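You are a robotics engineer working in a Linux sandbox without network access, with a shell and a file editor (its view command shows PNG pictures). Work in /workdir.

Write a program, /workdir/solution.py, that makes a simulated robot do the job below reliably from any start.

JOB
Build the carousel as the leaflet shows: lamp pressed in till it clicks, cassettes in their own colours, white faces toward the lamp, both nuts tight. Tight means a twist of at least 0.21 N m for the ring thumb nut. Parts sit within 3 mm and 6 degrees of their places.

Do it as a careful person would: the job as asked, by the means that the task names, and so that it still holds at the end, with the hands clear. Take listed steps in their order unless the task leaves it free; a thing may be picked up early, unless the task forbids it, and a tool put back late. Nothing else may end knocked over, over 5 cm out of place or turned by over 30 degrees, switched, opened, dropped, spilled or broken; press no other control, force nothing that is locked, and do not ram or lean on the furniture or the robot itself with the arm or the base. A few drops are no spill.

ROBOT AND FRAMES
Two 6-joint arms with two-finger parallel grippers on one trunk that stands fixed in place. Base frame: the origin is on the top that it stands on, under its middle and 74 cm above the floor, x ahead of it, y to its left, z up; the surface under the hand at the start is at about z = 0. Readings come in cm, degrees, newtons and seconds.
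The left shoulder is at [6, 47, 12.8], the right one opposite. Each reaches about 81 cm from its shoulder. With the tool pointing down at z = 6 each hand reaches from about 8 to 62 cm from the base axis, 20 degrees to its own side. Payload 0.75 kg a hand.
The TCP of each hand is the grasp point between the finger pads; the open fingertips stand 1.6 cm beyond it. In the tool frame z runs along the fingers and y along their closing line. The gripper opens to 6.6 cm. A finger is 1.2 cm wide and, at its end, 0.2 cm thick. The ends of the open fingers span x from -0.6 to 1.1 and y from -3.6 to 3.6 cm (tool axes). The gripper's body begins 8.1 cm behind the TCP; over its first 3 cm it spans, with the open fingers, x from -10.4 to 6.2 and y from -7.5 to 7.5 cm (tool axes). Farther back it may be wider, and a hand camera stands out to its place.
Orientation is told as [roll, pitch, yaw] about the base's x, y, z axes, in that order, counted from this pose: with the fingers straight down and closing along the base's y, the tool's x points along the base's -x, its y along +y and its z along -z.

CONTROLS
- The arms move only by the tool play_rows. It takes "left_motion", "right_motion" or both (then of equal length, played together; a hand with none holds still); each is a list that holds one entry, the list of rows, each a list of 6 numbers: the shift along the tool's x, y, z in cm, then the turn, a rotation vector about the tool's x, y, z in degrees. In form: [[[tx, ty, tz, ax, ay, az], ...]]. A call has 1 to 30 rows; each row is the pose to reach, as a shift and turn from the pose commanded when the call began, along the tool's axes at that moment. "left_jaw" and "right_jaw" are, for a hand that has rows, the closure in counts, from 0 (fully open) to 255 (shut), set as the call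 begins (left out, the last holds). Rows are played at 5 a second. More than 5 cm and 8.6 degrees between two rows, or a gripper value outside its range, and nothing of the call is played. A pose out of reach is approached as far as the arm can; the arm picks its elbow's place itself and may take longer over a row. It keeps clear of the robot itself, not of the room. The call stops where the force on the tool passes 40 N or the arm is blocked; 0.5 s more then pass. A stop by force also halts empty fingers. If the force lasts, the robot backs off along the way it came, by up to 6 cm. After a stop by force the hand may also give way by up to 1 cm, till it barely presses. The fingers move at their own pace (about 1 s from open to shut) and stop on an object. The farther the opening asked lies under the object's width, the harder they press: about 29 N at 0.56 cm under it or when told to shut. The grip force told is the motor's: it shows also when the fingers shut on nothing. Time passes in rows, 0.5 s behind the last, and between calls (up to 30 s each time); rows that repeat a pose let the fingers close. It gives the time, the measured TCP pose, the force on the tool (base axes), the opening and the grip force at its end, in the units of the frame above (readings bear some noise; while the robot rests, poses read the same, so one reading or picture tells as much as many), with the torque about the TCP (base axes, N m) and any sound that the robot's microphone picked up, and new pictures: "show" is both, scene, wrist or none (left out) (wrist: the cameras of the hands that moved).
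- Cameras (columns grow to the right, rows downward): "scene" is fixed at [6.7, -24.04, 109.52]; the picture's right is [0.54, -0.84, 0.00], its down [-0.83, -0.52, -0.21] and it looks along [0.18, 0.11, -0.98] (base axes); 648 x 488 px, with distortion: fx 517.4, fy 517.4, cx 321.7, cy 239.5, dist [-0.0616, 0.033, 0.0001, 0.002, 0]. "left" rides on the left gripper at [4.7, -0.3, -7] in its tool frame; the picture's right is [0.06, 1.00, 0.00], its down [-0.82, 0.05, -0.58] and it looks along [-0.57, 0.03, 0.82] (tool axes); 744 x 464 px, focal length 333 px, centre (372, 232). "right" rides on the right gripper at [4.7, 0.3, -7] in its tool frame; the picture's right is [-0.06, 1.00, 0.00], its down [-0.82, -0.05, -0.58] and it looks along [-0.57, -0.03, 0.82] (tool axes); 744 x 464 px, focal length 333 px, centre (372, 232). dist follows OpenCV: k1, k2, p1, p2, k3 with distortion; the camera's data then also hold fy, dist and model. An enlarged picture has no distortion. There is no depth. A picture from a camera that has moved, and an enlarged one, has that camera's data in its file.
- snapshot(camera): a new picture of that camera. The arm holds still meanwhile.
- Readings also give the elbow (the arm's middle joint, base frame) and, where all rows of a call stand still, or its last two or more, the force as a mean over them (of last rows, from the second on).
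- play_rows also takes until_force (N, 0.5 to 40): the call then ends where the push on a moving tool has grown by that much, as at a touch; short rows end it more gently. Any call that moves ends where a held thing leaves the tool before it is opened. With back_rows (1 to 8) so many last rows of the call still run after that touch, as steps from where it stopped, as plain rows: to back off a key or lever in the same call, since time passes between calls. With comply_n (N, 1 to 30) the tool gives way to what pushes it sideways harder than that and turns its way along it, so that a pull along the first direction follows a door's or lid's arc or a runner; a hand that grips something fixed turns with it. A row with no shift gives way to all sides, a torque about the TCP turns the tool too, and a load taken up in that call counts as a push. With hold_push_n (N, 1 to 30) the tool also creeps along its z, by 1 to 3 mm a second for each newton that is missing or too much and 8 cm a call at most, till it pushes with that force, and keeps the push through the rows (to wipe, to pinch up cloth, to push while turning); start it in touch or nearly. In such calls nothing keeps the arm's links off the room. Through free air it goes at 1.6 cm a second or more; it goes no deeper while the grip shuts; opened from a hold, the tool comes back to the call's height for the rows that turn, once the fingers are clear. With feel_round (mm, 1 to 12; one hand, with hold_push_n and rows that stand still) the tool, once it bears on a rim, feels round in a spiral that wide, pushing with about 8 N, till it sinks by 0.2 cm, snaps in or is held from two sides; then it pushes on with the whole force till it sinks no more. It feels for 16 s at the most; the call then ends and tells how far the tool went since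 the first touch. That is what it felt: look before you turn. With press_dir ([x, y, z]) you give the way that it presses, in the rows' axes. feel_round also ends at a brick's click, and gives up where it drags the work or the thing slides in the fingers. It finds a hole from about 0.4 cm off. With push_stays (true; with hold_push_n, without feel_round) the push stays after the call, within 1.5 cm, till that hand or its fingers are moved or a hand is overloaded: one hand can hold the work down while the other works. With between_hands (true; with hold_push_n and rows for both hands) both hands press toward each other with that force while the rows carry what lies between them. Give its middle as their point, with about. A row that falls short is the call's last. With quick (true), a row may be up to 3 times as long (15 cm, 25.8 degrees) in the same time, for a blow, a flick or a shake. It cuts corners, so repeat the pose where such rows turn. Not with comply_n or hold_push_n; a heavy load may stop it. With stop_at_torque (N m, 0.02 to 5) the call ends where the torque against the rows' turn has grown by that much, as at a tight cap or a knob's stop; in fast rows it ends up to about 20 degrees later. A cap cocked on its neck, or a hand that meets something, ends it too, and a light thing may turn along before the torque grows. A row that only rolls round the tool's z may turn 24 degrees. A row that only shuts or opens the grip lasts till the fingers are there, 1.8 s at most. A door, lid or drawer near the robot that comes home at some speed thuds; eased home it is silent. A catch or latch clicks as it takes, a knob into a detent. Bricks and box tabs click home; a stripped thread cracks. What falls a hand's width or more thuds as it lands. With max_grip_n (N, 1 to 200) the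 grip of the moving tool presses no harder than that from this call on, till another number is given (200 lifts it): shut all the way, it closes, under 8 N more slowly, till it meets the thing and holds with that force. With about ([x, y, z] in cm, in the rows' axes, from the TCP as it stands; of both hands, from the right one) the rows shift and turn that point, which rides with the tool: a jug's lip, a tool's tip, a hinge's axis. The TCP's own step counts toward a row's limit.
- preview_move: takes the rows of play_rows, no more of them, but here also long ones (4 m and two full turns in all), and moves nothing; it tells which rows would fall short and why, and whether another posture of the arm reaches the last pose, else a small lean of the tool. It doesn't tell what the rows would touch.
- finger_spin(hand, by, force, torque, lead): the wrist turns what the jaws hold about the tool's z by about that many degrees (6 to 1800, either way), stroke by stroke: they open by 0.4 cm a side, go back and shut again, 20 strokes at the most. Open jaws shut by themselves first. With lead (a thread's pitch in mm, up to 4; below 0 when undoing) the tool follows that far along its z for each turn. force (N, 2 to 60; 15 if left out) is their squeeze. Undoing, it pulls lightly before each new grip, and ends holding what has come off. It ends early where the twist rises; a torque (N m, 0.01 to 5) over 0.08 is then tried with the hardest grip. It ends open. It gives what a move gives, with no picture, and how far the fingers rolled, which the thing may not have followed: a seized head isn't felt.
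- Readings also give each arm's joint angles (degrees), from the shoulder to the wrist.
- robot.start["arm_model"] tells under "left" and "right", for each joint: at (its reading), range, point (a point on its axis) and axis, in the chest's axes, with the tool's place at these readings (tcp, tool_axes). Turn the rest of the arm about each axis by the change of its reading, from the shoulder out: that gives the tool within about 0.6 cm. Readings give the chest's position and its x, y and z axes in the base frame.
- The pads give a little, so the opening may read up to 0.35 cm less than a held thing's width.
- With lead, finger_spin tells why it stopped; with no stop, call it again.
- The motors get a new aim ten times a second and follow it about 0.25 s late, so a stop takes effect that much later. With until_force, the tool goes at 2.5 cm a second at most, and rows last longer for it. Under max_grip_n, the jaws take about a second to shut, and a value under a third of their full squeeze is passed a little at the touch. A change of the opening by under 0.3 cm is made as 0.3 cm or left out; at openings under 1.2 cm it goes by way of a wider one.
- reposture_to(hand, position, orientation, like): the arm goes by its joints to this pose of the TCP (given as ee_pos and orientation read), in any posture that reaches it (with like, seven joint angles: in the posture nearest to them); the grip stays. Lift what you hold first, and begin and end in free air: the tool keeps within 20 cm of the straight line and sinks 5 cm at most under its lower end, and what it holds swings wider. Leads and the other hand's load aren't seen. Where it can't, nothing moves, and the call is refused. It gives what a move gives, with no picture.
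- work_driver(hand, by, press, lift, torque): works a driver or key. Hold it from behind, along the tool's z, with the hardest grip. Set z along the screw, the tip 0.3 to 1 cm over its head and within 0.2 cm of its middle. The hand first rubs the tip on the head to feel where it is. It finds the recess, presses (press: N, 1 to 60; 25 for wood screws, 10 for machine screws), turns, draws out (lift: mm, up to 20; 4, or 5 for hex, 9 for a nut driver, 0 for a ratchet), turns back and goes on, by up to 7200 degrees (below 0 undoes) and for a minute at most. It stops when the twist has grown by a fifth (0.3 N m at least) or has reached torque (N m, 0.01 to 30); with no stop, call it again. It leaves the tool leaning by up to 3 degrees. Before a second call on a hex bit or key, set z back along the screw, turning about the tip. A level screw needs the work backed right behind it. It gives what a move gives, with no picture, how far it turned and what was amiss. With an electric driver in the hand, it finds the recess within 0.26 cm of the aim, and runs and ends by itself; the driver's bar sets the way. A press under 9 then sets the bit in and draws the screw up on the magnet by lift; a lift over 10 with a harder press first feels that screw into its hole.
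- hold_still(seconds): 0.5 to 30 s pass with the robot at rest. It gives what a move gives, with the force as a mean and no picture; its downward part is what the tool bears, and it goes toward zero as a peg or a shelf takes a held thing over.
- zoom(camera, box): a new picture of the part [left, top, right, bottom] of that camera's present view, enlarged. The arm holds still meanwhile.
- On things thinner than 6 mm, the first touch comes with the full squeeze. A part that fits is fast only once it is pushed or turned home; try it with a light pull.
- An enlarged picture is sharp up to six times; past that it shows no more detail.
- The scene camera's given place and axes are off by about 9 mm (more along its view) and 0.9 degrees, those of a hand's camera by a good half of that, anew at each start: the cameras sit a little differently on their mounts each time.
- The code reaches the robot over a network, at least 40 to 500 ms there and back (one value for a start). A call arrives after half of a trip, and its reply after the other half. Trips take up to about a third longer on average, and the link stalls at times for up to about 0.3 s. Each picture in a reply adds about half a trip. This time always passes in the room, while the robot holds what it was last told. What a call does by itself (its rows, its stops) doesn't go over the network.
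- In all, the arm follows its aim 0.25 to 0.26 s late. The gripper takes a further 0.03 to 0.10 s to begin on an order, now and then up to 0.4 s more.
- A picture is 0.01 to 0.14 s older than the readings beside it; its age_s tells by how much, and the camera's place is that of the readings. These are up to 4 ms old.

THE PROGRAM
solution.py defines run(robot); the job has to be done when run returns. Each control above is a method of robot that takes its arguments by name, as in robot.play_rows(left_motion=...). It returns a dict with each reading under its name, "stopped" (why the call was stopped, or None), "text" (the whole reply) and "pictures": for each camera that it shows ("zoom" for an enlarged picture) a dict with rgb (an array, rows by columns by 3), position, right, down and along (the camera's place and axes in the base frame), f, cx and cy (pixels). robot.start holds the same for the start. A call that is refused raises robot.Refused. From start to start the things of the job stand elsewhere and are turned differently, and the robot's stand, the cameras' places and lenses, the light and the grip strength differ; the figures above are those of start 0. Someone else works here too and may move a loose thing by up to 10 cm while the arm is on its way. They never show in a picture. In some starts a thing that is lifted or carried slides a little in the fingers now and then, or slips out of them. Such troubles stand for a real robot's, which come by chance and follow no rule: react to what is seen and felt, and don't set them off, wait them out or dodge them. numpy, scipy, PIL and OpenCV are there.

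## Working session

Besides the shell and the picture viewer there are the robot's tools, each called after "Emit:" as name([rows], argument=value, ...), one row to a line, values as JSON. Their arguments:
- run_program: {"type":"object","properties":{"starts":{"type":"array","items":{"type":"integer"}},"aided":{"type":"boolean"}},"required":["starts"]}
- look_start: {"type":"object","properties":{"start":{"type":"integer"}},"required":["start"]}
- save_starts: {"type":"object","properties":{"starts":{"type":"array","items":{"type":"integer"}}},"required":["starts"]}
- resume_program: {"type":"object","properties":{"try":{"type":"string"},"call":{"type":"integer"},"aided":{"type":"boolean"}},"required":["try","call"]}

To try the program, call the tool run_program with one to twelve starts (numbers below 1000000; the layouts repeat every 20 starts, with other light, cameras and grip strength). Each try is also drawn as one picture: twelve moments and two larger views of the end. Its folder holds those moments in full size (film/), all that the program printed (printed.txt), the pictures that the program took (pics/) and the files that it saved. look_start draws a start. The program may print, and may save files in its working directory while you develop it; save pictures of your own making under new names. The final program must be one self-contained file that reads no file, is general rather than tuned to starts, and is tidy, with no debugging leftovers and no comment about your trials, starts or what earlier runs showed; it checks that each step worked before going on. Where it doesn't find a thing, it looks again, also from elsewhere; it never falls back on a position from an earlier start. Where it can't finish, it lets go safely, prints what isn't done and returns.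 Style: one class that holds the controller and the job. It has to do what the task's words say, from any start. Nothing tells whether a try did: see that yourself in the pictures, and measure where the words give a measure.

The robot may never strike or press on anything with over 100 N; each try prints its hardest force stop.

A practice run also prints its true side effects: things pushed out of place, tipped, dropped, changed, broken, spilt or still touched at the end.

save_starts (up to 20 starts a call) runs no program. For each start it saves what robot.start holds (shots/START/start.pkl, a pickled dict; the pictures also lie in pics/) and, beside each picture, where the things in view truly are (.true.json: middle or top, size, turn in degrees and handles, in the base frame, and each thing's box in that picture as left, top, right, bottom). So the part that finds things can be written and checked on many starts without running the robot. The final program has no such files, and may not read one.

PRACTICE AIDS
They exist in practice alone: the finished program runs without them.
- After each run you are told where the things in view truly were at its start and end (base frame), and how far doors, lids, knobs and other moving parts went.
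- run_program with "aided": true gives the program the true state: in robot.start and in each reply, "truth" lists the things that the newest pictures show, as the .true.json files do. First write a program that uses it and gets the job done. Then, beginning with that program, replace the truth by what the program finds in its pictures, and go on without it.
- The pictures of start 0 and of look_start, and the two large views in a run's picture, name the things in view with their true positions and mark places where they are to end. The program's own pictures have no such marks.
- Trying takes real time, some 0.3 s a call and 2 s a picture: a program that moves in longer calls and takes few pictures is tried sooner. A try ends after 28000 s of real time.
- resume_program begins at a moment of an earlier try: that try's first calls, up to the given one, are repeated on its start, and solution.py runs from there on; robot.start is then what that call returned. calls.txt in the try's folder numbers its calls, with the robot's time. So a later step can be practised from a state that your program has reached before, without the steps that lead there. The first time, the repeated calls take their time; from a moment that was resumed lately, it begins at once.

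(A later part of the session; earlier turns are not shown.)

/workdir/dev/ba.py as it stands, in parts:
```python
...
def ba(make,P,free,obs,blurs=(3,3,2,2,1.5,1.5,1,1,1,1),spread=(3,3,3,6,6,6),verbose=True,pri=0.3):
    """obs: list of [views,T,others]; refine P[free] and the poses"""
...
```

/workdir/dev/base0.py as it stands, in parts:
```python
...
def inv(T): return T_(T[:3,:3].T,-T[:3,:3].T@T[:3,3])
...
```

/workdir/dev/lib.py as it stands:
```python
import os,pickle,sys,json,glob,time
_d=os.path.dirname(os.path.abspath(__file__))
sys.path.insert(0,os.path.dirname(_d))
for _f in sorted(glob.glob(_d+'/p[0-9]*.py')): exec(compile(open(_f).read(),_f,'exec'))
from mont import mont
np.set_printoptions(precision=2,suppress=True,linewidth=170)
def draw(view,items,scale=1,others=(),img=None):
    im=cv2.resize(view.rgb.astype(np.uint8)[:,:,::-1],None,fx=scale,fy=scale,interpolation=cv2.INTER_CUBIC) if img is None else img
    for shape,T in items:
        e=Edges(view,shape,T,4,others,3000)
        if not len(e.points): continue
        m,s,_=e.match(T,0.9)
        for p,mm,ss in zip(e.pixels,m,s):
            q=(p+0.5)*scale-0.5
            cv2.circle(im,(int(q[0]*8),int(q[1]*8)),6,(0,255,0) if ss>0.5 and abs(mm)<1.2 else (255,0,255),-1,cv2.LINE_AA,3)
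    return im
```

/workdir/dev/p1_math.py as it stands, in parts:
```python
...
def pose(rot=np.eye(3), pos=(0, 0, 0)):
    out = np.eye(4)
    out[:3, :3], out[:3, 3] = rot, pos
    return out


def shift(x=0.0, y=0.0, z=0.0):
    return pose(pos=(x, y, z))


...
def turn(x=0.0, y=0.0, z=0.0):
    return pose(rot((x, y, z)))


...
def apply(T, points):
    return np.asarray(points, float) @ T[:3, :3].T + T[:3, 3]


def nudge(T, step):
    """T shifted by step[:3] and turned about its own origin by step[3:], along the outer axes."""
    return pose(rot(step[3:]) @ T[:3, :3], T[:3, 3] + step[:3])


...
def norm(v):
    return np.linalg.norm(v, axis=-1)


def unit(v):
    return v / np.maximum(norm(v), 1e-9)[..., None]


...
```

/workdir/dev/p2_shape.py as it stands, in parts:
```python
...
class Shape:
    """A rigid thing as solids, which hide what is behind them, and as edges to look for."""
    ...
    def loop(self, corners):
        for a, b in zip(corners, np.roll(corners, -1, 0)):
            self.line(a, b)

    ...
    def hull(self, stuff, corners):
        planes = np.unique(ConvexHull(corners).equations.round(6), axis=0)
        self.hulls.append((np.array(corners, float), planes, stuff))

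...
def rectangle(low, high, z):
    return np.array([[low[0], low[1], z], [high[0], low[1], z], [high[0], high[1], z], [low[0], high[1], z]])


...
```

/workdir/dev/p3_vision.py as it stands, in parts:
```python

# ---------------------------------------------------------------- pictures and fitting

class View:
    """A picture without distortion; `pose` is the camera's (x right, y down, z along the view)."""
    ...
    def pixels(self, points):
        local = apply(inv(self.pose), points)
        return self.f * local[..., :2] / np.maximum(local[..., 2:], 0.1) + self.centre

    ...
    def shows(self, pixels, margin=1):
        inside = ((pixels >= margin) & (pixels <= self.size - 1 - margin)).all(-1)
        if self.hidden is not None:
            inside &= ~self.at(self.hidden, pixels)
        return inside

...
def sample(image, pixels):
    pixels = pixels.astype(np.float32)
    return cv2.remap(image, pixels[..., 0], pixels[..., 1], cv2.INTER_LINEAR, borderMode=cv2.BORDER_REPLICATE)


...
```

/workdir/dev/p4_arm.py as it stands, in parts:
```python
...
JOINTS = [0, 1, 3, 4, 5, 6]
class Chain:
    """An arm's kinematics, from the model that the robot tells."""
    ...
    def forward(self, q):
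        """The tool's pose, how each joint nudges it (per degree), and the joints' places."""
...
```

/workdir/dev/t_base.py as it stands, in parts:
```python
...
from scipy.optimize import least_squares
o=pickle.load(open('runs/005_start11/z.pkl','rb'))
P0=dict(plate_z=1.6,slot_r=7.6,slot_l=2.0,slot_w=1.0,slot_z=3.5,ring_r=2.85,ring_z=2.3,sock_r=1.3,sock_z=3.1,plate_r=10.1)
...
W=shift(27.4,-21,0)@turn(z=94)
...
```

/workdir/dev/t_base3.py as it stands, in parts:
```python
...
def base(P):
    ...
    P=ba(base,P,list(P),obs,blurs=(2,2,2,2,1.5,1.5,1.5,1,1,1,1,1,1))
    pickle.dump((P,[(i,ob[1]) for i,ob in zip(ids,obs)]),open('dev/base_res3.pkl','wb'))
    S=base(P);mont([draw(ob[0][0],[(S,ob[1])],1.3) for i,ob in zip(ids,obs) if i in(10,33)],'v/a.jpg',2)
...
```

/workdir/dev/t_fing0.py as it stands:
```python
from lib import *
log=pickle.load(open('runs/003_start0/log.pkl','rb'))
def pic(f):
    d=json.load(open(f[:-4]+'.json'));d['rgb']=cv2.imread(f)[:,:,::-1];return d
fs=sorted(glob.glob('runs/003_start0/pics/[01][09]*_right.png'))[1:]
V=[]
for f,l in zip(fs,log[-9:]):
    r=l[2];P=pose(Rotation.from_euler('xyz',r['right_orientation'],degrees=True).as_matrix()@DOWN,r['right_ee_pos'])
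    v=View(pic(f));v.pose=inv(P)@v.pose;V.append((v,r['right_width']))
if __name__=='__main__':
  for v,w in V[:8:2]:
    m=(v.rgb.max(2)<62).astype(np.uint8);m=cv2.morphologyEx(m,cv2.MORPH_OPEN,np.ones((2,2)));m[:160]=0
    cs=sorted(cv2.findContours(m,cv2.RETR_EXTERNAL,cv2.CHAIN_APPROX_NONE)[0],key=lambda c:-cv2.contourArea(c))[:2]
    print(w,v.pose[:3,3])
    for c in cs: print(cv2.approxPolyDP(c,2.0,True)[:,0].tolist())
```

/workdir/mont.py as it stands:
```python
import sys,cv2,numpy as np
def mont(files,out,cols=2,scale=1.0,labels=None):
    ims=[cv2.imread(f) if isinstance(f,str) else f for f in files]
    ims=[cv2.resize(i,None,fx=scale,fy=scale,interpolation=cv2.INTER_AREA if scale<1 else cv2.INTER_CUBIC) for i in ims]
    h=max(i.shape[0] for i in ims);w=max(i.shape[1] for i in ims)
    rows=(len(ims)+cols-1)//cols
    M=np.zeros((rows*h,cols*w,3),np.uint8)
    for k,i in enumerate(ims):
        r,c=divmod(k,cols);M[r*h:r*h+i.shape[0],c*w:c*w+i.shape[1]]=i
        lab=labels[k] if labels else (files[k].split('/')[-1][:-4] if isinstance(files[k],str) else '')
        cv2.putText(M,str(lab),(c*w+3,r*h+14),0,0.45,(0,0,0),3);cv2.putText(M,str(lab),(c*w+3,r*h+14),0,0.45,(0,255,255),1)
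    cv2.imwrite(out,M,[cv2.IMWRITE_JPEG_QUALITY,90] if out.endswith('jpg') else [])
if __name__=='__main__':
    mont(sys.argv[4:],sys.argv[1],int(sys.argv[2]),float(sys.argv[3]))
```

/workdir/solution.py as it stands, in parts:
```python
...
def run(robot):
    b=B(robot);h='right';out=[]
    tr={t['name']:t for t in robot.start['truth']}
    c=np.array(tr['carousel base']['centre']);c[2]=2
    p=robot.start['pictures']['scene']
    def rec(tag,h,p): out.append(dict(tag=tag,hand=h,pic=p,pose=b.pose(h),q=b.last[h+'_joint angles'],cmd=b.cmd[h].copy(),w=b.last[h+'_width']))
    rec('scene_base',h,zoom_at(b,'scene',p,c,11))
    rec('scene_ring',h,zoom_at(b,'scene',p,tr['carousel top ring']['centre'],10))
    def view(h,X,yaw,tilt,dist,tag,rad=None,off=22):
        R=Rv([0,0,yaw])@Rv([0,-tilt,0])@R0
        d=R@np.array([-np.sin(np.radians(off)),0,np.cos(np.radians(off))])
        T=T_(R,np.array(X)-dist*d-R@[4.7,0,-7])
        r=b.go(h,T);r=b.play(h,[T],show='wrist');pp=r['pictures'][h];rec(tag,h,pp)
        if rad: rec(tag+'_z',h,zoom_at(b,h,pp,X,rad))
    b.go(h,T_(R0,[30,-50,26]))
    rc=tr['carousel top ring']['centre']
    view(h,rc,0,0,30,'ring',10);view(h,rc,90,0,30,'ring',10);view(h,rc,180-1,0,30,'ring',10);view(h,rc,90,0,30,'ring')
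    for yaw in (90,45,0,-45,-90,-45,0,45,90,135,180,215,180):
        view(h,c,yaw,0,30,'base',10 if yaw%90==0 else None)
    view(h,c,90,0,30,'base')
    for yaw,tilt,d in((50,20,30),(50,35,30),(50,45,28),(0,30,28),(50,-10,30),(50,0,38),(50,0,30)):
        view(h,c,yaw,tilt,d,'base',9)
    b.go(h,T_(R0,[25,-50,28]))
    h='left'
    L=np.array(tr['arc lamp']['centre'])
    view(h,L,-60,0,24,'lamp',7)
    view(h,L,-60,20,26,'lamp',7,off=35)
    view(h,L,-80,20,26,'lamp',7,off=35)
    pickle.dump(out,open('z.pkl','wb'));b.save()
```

```bash
cd /workdir; cat > dev/t_fing1.py <<'E'
from ba import *
from t_fing0 import V
from scipy.optimize import least_squares
def tri(a,b,v,w):
    f=lambda x:np.r_[v.pixels(x*[1,-1,1]-[0,w/2,0])-a,v.pixels(x+[0,w/2,0])-b]
    r=least_squares(f,[0,0,1.0]);return r.x,r.fun
def fingers(P,w):
    s=Shape(0.1517)
    for k in(-1,1):
        f=lambda x,y,z:np.array([x,k*(y+w/2),z])
        a,b,c=f(P['xa'],P['ya'],P['za']),f(P['xb'],P['yb'],P['zb']),f(P['xc'],P['yc'],P['zc'])
        d,e=f(P['x1'],P['y1'],-4.0),f(P['x2'],P['y2'],-2.0)
        s.hull('black',[a,b,c,d,e,f(P['xb'],P['yc'],P['zb']),f(P['x1'],2,-4),f(1,P['y1'],-4)])
        s.line(a,b);s.line(b,d);s.line(c,e)
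    return s
if __name__=='__main__':
    v,w=V[0]
    print(tri([254,178],[492,163],v,w),tri([261.5,208],[486.5,195],v,w),tri([247,177.5],[498,163],v,w),sep='\n')
    A=[(v,w) for v,w in V[:8:2]]
    # far inner edge, outer edge as 3D lines through picture points
    def line(obs,z0,z1,x0):
        def f(x):
            r=[]
            for (v,w),k,p in obs:
                a,b=v.pixels(np.array([[x[0],k*(x[1]+w/2),z0],[x[2],k*(x[3]+w/2),z1]]));n=unit(b-a)[::-1]*[-1,1];r.append((p-a)@n)
            return np.array(r)
        r=least_squares(f,x0,loss='soft_l1');return r.x,r.fun
    print(line([(A[0],-1,[261.5,208]),(A[0],-1,[175,463]),(A[0],1,[486.5,195]),(A[0],1,[599,463]),(A[1],1,[431,205]),(A[1],1,[505,463]),(A[1],-1,[317,206]),(A[1],-1,[260,463]),(A[2],1,[457,463]),(A[2],-1,[304,463]),(A[2],-1,[345,209]),(A[3],1,[430,463]),(A[3],1,[380,203])],1.6,-4,[-.6,0,-2,0]))
    print(line([(A[0],-1,[247,177.5]),(A[0],-1,[0,264]),(A[0],1,[497,163]),(A[0],1,[743,222]),(A[0],1,[589,185]),(A[1],-1,[303,176]),(A[1],-1,[108,256]),(A[1],1,[654,237]),(A[2],-1,[124,273]),(A[2],1,[616,249]),(A[3],-1,[187,262]),(A[3],1,[566,251])],1.6,-2,[.6,0.2,1,2]))
E
python3 dev/t_fing1.py
```

```text
(array([-0.5 ,  1.08,  4.4 ]), array([-0.05, -0.92,  0.05,  0.9 ]))
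(array([-1.19,  0.67,  3.31]), array([-0.03, -0.64,  0.03,  0.63]))
(array([-0.13,  0.99,  3.6 ]), array([-0.02, -0.3 ,  0.02,  0.3 ]))
(array([-0.46,  0.1 , -2.59,  0.72]), array([-0.27, -0.24, -3.01, -4.13, -2.02, -2.19, -2.99, -4.73,  1.39, -5.02, -3.07, -3.52, -0.36]))
(array([ 1.06, -0.69,  1.51,  1.81]), array([-1.51, -1.39, -0.71, -1.44, -1.05, -0.22, -0.4 , -1.66, -1.74, -1.3 , -2.75, -0.05]))
```

```bash
cd /workdir; cat > dev/t_fing1.py <<'E'
from lib import *
from t_fing0 import V
from scipy.optimize import least_squares
names='xa ya za xb yb zb xc yc zc x1 y1 x2 y2'.split()
def verts(P,w,k):
    f=lambda x,y,z:np.array([x,k*(y+w/2),z])
    return f(P['xa'],P['ya'],P['za']),f(P['xb'],P['yb'],P['zb']),f(P['xc'],P['yc'],P['zc']),f(P['x1'],P['y1'],-3.5),f(P['x2'],P['y2'],-1.5)
def segs(P,w):
    out=[]
    for k in(-1,1):
        a,b,c,d,e=verts(P,w,k);out+=[(a,b),(b,d),(c,e),(a,c)]
    return out
def edgepts(v,a,b,reach,sgn=None):
    n=max(3,int(norm(a-b)/3));t=(np.arange(n)+1)/(n+1);p=a+t[:,None]*(b-a);nn=unit(b-a)[::-1]*[-1,1]
    p=p[v.shows(p,3)];s=np.arange(-reach,reach+1)
    if len(p)==0: return p
    g=np.sqrt(sample(v.rgb,p[:,None]+s[:,None]*nn).max(2)+8);d=np.abs(g[:,2:]-g[:,:-2]);i=np.clip(d.argmax(1),1,d.shape[1]-2);r=np.arange(len(p))
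    off=s[i+1]+(d[r,i+1]-d[r,i-1])/np.maximum(4*d[r,i]-2*(d[r,i-1]+d[r,i+1]),1e-6)
    ok=(d[r,i]>2.5)&(abs(off)<reach);return (p+off[:,None]*nn)[ok]
def solve(P,data,T,free,reaches):
    for reach in reaches:
        pts=[[edgepts(v,*v.pixels(apply(T,np.array(sg))),reach) for sg in segs(P,w)] for v,w in data]
        def f(x):
            Q={**P,**dict(zip(free,x[6:]))};TT=nudge(T,x[:6]);r=[]
            for (v,w),pp in zip(data,pts):
                for sg,p in zip(segs(Q,w),pp):
                    a,b=v.pixels(apply(TT,np.array(sg)));r.append((p-a)@(unit(b-a)[::-1]*[-1,1]))
            g=gap(TT,np.eye(4))
            return np.r_[np.concatenate(r),g/([0.003,1,0.003,1,0.01,1] if free else [1,1,1,1,1,1]),[(Q[k]-P0[k])/1.0 for k in free]]
        r=least_squares(f,np.r_[np.zeros(6),[P[k] for k in free]],loss='soft_l1',f_scale=0.5)
        P={**P,**dict(zip(free,r.x[6:]))};T=nudge(T,r.x[:6])
    return P,T,np.median(abs(r.fun))
P0=dict(xa=0.6,ya=0.0,za=1.6,xb=-0.6,yb=0.0,zb=1.6,xc=0.6,yc=0.2,zc=1.6,x1=-2.3,y1=0.5,x2=1.3,y2=1.9)
if __name__=='__main__':
    data=[(v,w) for v,w in V[:6]]
    for v,w in data: v.pose=V[2][0].pose
    # start from clicked corners
    cl=[(0,[254,178],[492,163],[261.5,208],[486.5,195],[247,177.5],[498,163]),(2,[312,175],[431,167],[317,206],[431,201],[304,175],[437,167]),(4,[342,173],[401,169],[345,205],[400,202],[334,173],[407,168])]
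    def f(x):
        P={**P0,**dict(zip(names[:9],x[1:]))};r=[]
        for i,*c in cl:
            v,w=V[i];L=verts(P,w,-1);R=verts(P,w,1)
            r+=list((v.pixels(np.array([L[0],R[0],L[1],R[1],L[2],R[2]])+[0,x[0],0])-c).ravel())
        return np.r_[r,(x[1:]-[P0[k] for k in names[:9]])*3]
    r=least_squares(f,[0]+[P0[k] for k in names[:9]],loss='soft_l1');print(r.x,abs(r.fun).max())
    P={**P0,**dict(zip(names[:9],r.x[1:]))}
    P,T,e=solve(P,data,shift(y=r.x[0]),names,(25,15,8,5,3,3));print({k:round(float(x),3) for k,x in P.items()},gap(T,np.eye(4)),e)
    G=[]
    for s in range(20):
        st=pickle.load(open(f'shots/{s}/start.pkl','rb'))
        for h in('left','right'):
            v=View(st['pictures'][h]);v.pose=inv(pose(Rotation.from_euler('xyz',st[h+'_orientation'],degrees=True).as_matrix()@DOWN,st[h+'_ee_pos']))@v.pose
            _,T,e=solve(P,[(v,6.61)],np.eye(4),[],(30,20,12,6,3,3));G.append(np.r_[gap(T,np.eye(4)),e])
    G=np.array(G);print(G[:12]);ok=G[:,6]<0.3;print(ok.sum(),'mean',G[ok].mean(0),'sd',G[ok].std(0))
E
python3 dev/t_fing1.py
```

```text
[ 0.08  0.74  0.03  1.7  -0.25  0.02  1.62  0.74  0.22  1.7 ] 2.1860482345884975
{'xa': 1.401, 'ya': -0.014, 'za': 1.577, 'xb': -0.18, 'yb': -0.009, 'zb': 1.636, 'xc': 0.759, 'yc': 0.112, 'zc': 1.827, 'x1': -2.014, 'y1': 0.514, 'x2': 1.46, 'y2': 1.552} [ 0.    0.05  0.   -0.13  0.   -0.36] 0.13069995222317166
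[[ -0.3    0.15   0.5    0.26   0.41   0.31   0.08]
 [ -0.     0.02   0.01  -0.2   -0.01  -0.37   0.08]
 [ -0.11   0.39   0.17   0.16   0.34   0.31   0.07]
 [ -0.72   0.43   0.22  -0.24  -0.12  -0.67   0.06]
 [ -0.45  -0.11  -0.04   0.42   0.14   0.35   0.13]
 [ -0.7    0.22   0.53  -0.1   -0.26   0.27   0.08]
 [  0.2   -0.33  -0.07   0.79   0.39   0.67   0.08]
 [  0.15  -0.22  -0.23  -0.48   0.25  -0.16   0.08]
 [ -0.29  -0.03   0.71   0.45   0.05   0.08   0.09]
 [  0.05  -0.54   0.01   0.1   -0.22  -0.13   0.08]
 [ -0.69   0.14   0.5   13.19 -25.33   5.32   0.23]
 [  0.32  -0.19  -0.17  -0.39   0.07  -0.33   0.07]]
40 mean [-0.02  0.04  0.07  0.56 -0.19  0.77  0.09] sd [0.4  0.31 0.7  2.3  4.08 3.29 0.03]
```

```bash
cd /workdir; python3 - <<'E'
s=open('dev/t_fing1.py').read()
s=s.replace("f(P['xc'],P['yc'],P['zc'])","f(P['xa'],P['yc'],P['za'])").replace(",(c,e),(a,c)]",",(c,e)]")
s=s.replace("    P,T,e=solve(P,data,shift(y=r.x[0]),names,","    P0.update(P);P,T,e=solve(P,data,shift(y=r.x[0]),[n for n in names if n not in('xc','zc','yc')],")
s=s.replace("print(G[:12]);ok=G[:,6]<0.3","ok=(G[:,6]<0.3)&(abs(G[:,3:6]).max(1)<2)").replace("G[ok].std(0))","G[ok].std(0));print(G[0::2][ok[0::2]].mean(0),G[1::2][ok[1::2]].mean(0))")
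open('dev/t_fing1.py','w').write(s)
E
python3 dev/t_fing1.py
```

```text
[ 0.08  0.74  0.03  1.71 -0.25  0.02  1.62  0.6   0.22  1.6 ] 2.186112542304926
{'xa': 0.797, 'ya': -0.011, 'za': 1.615, 'xb': -0.182, 'yb': -0.009, 'zb': 1.629, 'xc': 0.6, 'yc': 0.219, 'zc': 1.6, 'x1': -2.015, 'y1': 0.514, 'x2': 1.464, 'y2': 1.543} [ 0.    0.05 -0.   -0.12 -0.   -0.36] 0.12869760800153804
36 mean [ 0.02 -0.    0.02  0.05  0.34  0.11  0.08] sd [0.39 0.28 0.67 0.39 0.32 0.55 0.02]
[ 0.12  0.03 -0.1   0.29  0.46  0.3   0.09] [-0.09 -0.03  0.15 -0.22  0.2  -0.11  0.08]
```

```bash
cd /workdir
cat > dev/t_parts.py <<'E'
from ba import *
z=pickle.load(open('runs/004_start12/z.pkl','rb'));o=pickle.load(open('runs/005_start11/z.pkl','rb'))
import t_base
def at(t): return shift(t['centre'][0],t['centre'][1],t['foot_top_z'][0])@turn(z=t['yaw'])
tr12={t['name']:t for t in json.load(open('shots/12/pics/000_scene.true.json'))['things']}
def cas(c):
  def f(P):
    s=Shape(0.2017);w,t=1.6,P['t']
    s.box(c,(-w,-t,P['ch']),(w,t,10),edges=False)
    foot=rectangle((-w+P['cw'],-t+P['cw']),(w-P['cw'],t-P['cw']),0);mid=rectangle((-w,-t),(w,t),P['ch']);top=rectangle((-w,-t),(w,t),10)
    s.hull(c,np.r_[foot,mid]);s.loop(foot);s.loop(top)
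    for a,b in zip(mid,top): s.line(a,b)
    def patch(stuff,hw,z0,z1,y0,y1,ye):
        s.box(stuff,(-hw,y0,z0),(hw,y1,z1),edges=False);s.loop(np.array([[-hw,ye,z0],[hw,ye,z0],[hw,ye,z1],[-hw,ye,z1]]))
    patch('white',P['lw'],P['l0'],P['l1'],-t-.01,-t+.1,-t-.01)
    patch(c,P['ww'],P['a0'],P['a1'],-t-.02,-t+.1,-t-.02);patch(c,P['ww'],P['b0'],P['b1'],-t-.02,-t+.1,-t-.02)
    patch('black',P['bw'],P['k0'],P['k1'],t-.1,t+.01,t+.01)
    return s
  return f
# the scene camera's error from the base
import t_base3
PB=pickle.load(open('dev/base_res3.pkl','rb'))[0];SB=t_base3.base(PB)
v=View(z[0][2]);W=at(tr12['carousel base']);t_base.W=W
best=max((fit([v],SB,nudge(W,np.r_[dx,dx,dz,0,0,0]),[2,2,2,1,1,1],20) for dx in(-1,0,1) for dz in(-1,0,1)),key=lambda r:r[1]);print(gap(best[0],W),best[1])
E_=W@inv(best[0]);Z=[]
for n,t,p in z: v=View(p);v.pose=E_@v.pose;Z.append(v)
if __name__=='__main__':
    P=dict(t=0.6,ch=0.2,cw=0.12,lw=1.35,l0=2.2,l1=9.6,ww=1.0,a0=2.9,a1=5.3,b0=6.5,b1=9.1,bw=0.4,k0=4.2,k1=7.2);ims=[]
    for c,ids in(('red',[1,3]),('blue',[1,2]),('yellow',[2]),('orange',[4])):
        T=at(tr12[c+' strip cassette']);vs=[Z[i] for i in ids]
        T,q,_=fit(vs,cas(c)(P),T,[1,1,1,.3,.3,3],40)
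        ob=[[vs,T,(),(1,1,1,.3,.3,3)]]
        fr=['lw','l0','l1','ww','a0','a1','b0','b1'] if c in('red','blue') else ['bw','k0','k1']
        P=ba(cas(c),P,fr+['t','ch','cw']*(c!='blue'),ob,blurs=(8,8,6,6,4,4,3,3,2,2,1.5,1,1,1));ims.append(draw(vs[0],[(cas(c)(P),ob[0][1])]));print(gap(ob[0][1],at(tr12[c+' strip cassette'])))
    mont(ims,'v/a.jpg',2)
E
rm -f v/a.jpg; python3 dev/t_parts.py
```

```text
[-2.23  0.55  1.82 -0.04 -0.7  -0.74] 0.7212398893564707
q 0.88 lw=1.461(0.004) l0=2.322(0.037) l1=9.621(0.007) ww=1.053(0.004) a0=2.919(0.034) a1=5.206(0.023) b0=6.708(0.016) b1=8.992(0.008) t=0.597(0.005) ch=0.200(0.300) cw=0.209(0.062)
[-0.11  0.16  0.09  0.05  0.1  -0.19]
q 0.88 lw=1.463(0.003) l0=2.287(0.015) l1=9.612(0.005) ww=1.047(0.003) a0=2.892(0.014) a1=5.185(0.010) b0=6.695(0.008) b1=8.988(0.006)
[ 0.03 -0.02  0.03 -0.02 -0.06  0.13]
q 0.87 bw=0.399(0.004) k0=4.494(0.024) k1=7.495(0.018) t=0.610(0.040) ch=0.200(0.300) cw=0.137(0.069)
[ 0.2  -0.08 -0.06  0.11  0.17 -0.02]
q 0.87 bw=0.403(0.010) k0=4.564(0.042) k1=7.516(0.028) t=0.581(0.008) ch=0.200(0.300) cw=0.347(0.122)
[-0.61  1.03  0.3  -0.06 -0.   -0.29]
```

View /workdir/v/a.jpg

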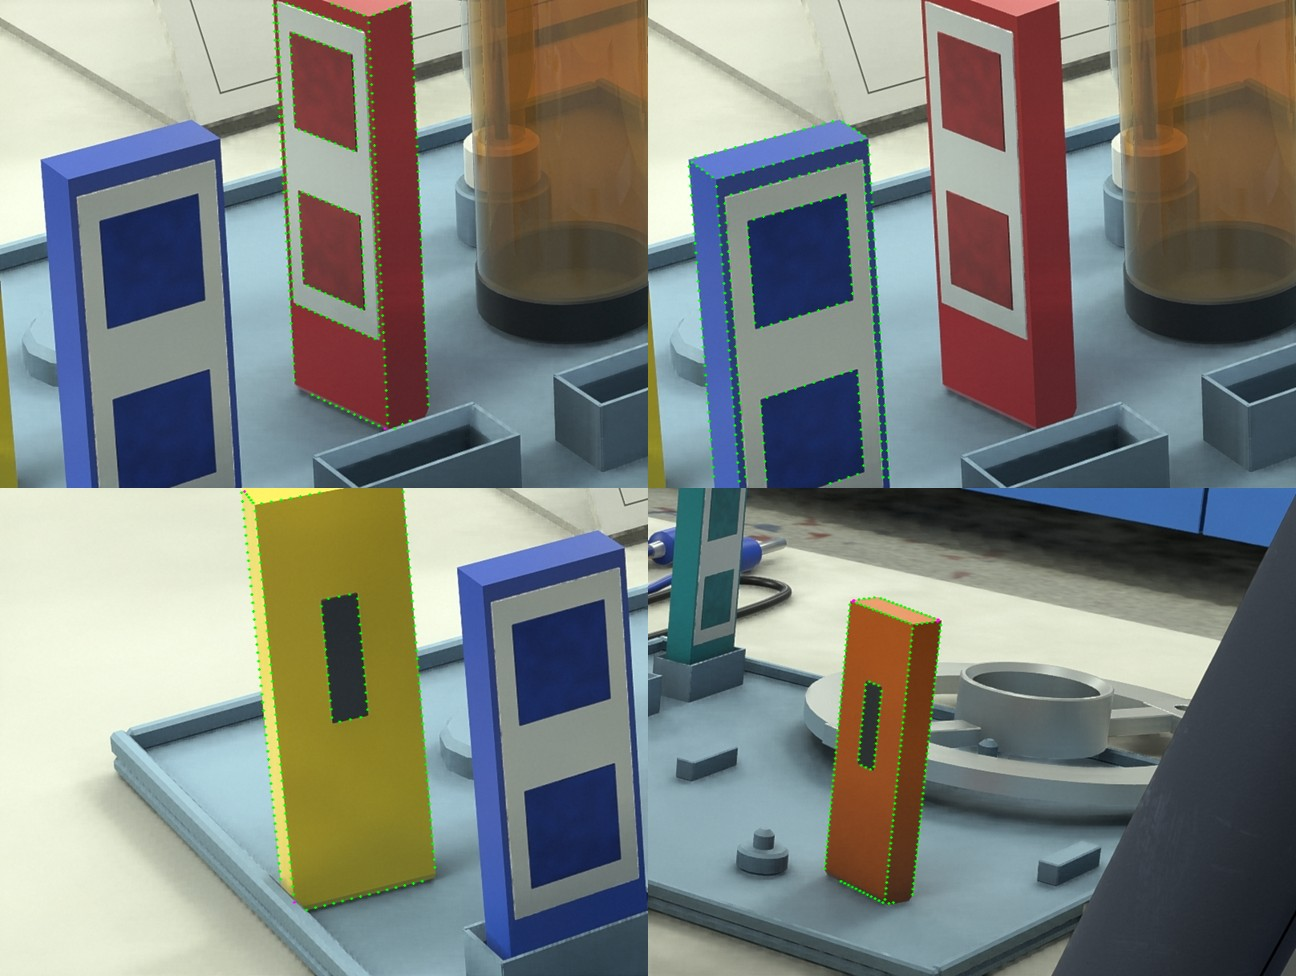

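```bash
cd /workdir
cat >> dev/p4_arm.py <<'E'

    def inverse(self, T, seed):
        """The joint angles nearest to the seed that give this pose, or None."""
        q = np.array(seed, float)
        for _ in range(40):
            now, slope, _ = self.forward(q)
            miss = gap(T, now)
            if norm(miss) < 0.003:
                inside = (q > self.limits[:, 0] + 1) & (q < self.limits[:, 1] - 1)
                return q if inside.all() else None
            step = np.linalg.solve(slope.T @ slope + 1e-4 * np.eye(6), slope.T @ miss)
            q += step * min(1, 25 / np.abs(step).max())
        return None
E
cat > dev/t_fric.py <<'E'
from lib import *
st=pickle.load(open('shots/11/start.pkl','rb'))
ch=Chain(st['arm_model']['right'],pose(np.transpose(st['chest axes']),st['chest position']))
log=pickle.load(open('runs/005_start11/log.pkl','rb'));prev=None
for n,k,r,cmd,t in log:
    if 'right_motion' not in k or 'show' not in k: continue
    q=np.array(r['right_joint angles'])[JOINTS];qc=ch.inverse(cmd['right'],q)
    if prev is not None: print(np.round(qc-prev,0),qc-q,r['right_ft_force'])
    prev=qc
import t_fing1 as F
P=dict(xa=.797,ya=-.011,za=1.615,xb=-.182,yb=-.009,zb=1.629,yc=.219,x1=-2.015,y1=.514,x2=1.464,y2=1.543)
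h='right';v=View(st['pictures'][h]);v.pose=inv(pose(Rotation.from_euler('xyz',st[h+'_orientation'],degrees=True).as_matrix()@DOWN,st[h+'_ee_pos']))@v.pose
print(gap(F.solve(P,[(v,6.61)],np.eye(4),[],(30,20,12,6,3,3))[1],np.eye(4)))
E
python3 dev/t_fric.py
```

```text
[ -15.   14.  -11.   -0.   -3. -105.] [ 0.08 -0.56  1.44 -0.34 -2.39 -0.17] [-4.6, 2.1, -2.2]Traceback (most recent call last):
  File "/workdir/dev/t_fric.py", line 8, in <module>
    if prev is not None: print(np.round(qc-prev,0),qc-q,r['right_ft_force'])
                                        ~~^~~~~
TypeError: unsupported operand type(s) for -: 'NoneType' and 'float'
```

```bash
cd /workdir; sed -i 's/    if prev is not None: print/    if qc is None: print("none",q,cmd["right"][:3,3],r["right_ee_pos"]);continue\n    if prev is not None: print/' dev/t_fric.py; python3 dev/t_fric.py; python3 -c "
import pickle
for s in range(20):
    st=pickle.load(open(f'shots/{s}/start.pkl','rb'));print(st['left_orientation'],st['right_orientation'],end=' | ')"
```

```text
[ -15.   14.  -11.   -0.   -3. -105.] [ 0.08 -0.56  1.44 -0.34 -2.39 -0.17] [-4.6, 2.1, -2.2]
none [   0.4   -5.9   95.1    0.5   92.2 -175.2] [ 38.84 -46.41  23.32] [38.34, -46.59, 23.73]
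[ 0. -0. -0. -0. -0.  0.] [-0.52 -1.06  1.44 -0.14 -2.49 -3.17] [7.2, -0.5, 1.4]
[55.  4. -3.  0. -1. 55.] [ 0.99 -2.14  3.43 -0.73 -2.76 -1.96] [-4.8, -4.7, -2.5]
[10. -3.  3.  0.  0. 55.] [ 1.28 -3.73  4.31 -0.79 -2.23 -1.88] [5.0, 4.5, 3.8]
[ 8.  5. -5.  0. -0. 53.] [ 1.75 -2.73  4.35 -0.76 -2.51 -1.11] [-2.5, -6.3, -3.4]
[  1.   9. -10.   0.   1.  46.] [ 2.09 -2.9   5.06 -0.85 -2.89 -1.07] [-3.5, -7.6, -4.3]
[ -5.   8. -10.  -0.   2.  40.] [ 1.87 -2.93  5.1  -0.87 -3.01 -1.18] [-5.3, -7.7, -4.8]
[  5.  -8.  10.   0.  -2. -40.] [ 1.99 -4.5   5.26 -0.95 -2.79 -1.57] [6.0, 8.6, 2.3]
[ -1.  -9.  10.  -0.  -1. -46.] [ 1.75 -4.23  4.86 -0.96 -2.51 -1.41] [3.9, 8.3, 3.8]
[ -8.  -5.   5.  -0.   0. -53.] [ 1.18 -3.93  4.41 -0.89 -2.23 -2.18] [4.7, 7.5, 3.3]
[-10.   3.  -3.  -0.  -0. -55.] [ 0.69 -2.14  3.43 -0.83 -2.36 -2.46] [-6.0, -3.4, -3.6]
[ -3.   9.  -9.  -0.   0. -48.] [ 0.91 -2.13  3.53 -0.74 -2.51 -2.25] [-6.6, -4.7, -4.5]
[  4.   9. -10.   0.   2. -41.] [ 1.55 -2.36  4.16 -0.83 -2.64 -2.11] [-6.6, -5.8, -4.7]
[  5.   4.  -5.   0.   1. -30.] [ 1.74 -2.7   4.8  -0.71 -3.05 -1.72] [-6.3, -6.6, -4.9]
[-5. -4.  5. -0. -1. 30.] [ 1.25 -4.16  4.76 -0.83 -3.04 -1.61] [5.7, 5.6, 1.4]
[ -1. -17.  20.   0.  -2.  89.] [ 0.89 -3.54  3.93 -0.83 -2.46 -1.96] [6.1, 6.6, 4.0]
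[  9. -30.  30.  -0. -20.  49.] [-0.16 -3.39  3.36 -0.08 -1.22 -3.41] [3.3, 3.6, 4.0]
[  2. -22.  19.  -2. -11.   3.] [ -5.9   -4.48   2.89   5.1   -0.08 -10.67] [3.4, 2.9, 2.3]
[  5. -11.  13.  -6. -12.   8.] [-14.63  -6.65   3.03  15.5   -2.36 -24.78] [0.4, 3.8, 3.9]
[ 38.  62. -42. -22.  30.  94.] [ 2.97 -2.15  4.23 -0.98 -1.76  1.66] [0.2, -6.4, -2.5]
[ -46.   12.  -33.   31.   25. -106.] [ 1.43 -2.42  4.08 -1.1  -2.41 -1.61] [-5.6, -4.9, -4.1]
[  0. -17.   4.  -0.   4.   0.] [ 1.26 -4.3   4.74 -0.99 -2.   -2.19] [4.2, 4.6, 3.4]
[ -0.   4.  11.  -0. -15.  -0.] [ 1.17 -2.3   4.37 -0.99 -2.43 -2.28] [0.9, -0.5, 3.8]
[-0.15 -0.48  0.21  0.01  0.26  0.17]
[0.4, 0.5, 0.0] [-0.6, 0.4, 0.0] | [0.5, 0.4, 0.0] [1.2, 1.7, 0.0] | [0.7, 0.3, -0.1] [-0.4, 0.5, 0.0] | [0.5, 0.3, -0.1] [-0.7, 0.3, -0.1] | [0.6, 0.4, 0.0] [1.2, 1.6, 0.0] | [0.7, 0.5, 0.0] [-0.5, 0.4, 0.1] | [0.6, 0.6, -0.1] [-0.4, 0.3, 0.1] | [0.6, 0.3, 0.0] [-0.6, 0.4, 0.0] | [0.7, 0.4, 0.0] [-0.4, 0.4, 0.0] | [0.6, 0.4, -0.1] [-0.5, 0.5, 0.1] | [0.5, 0.4, 0.0] [-0.4, 0.4, 0.0] | [0.6, 0.5, 0.0] [1.2, 1.6, 0.0] | [0.4, 0.3, 0.0] [-0.6, 0.4, 0.1] | [0.8, 0.5, -0.1] [-0.4, 0.4, 0.1] | [0.5, 0.6, 0.0] [-0.7, 0.4, 0.1] | [0.7, 0.4, 0.0] [-0.3, 0.5, 0.1] | [0.6, 0.4, 0.0] [-0.5, 0.6, 0.1] | [0.6, 0.3, 0.0] [-0.6, 0.4, 0.1] | [0.7, 0.5, -0.1] [-0.4, 0.5, 0.1] | [0.6, 0.5, 0.0] [-0.6, 0.3, -0.1] | 
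```

```bash
cd /workdir; ls; ls dev; wc -l dev/p*.py
```

```text
dev
mont.py
pics
runs
shots
solution.py
start0
v
ba.py
base0.py
base_res.pkl
base_res2.pkl
base_res3.pkl
lib.py
p1_math.py
p2_shape.py
p3_vision.py
p4_arm.py
t_base.py
t_base2.py
t_base3.py
t_cal.py
t_fing0.py
t_fing1.py
t_fric.py
t_parts.py
   77 dev/p1_math.py
  104 dev/p2_shape.py
  171 dev/p3_vision.py
   41 dev/p4_arm.py
  393 total
```

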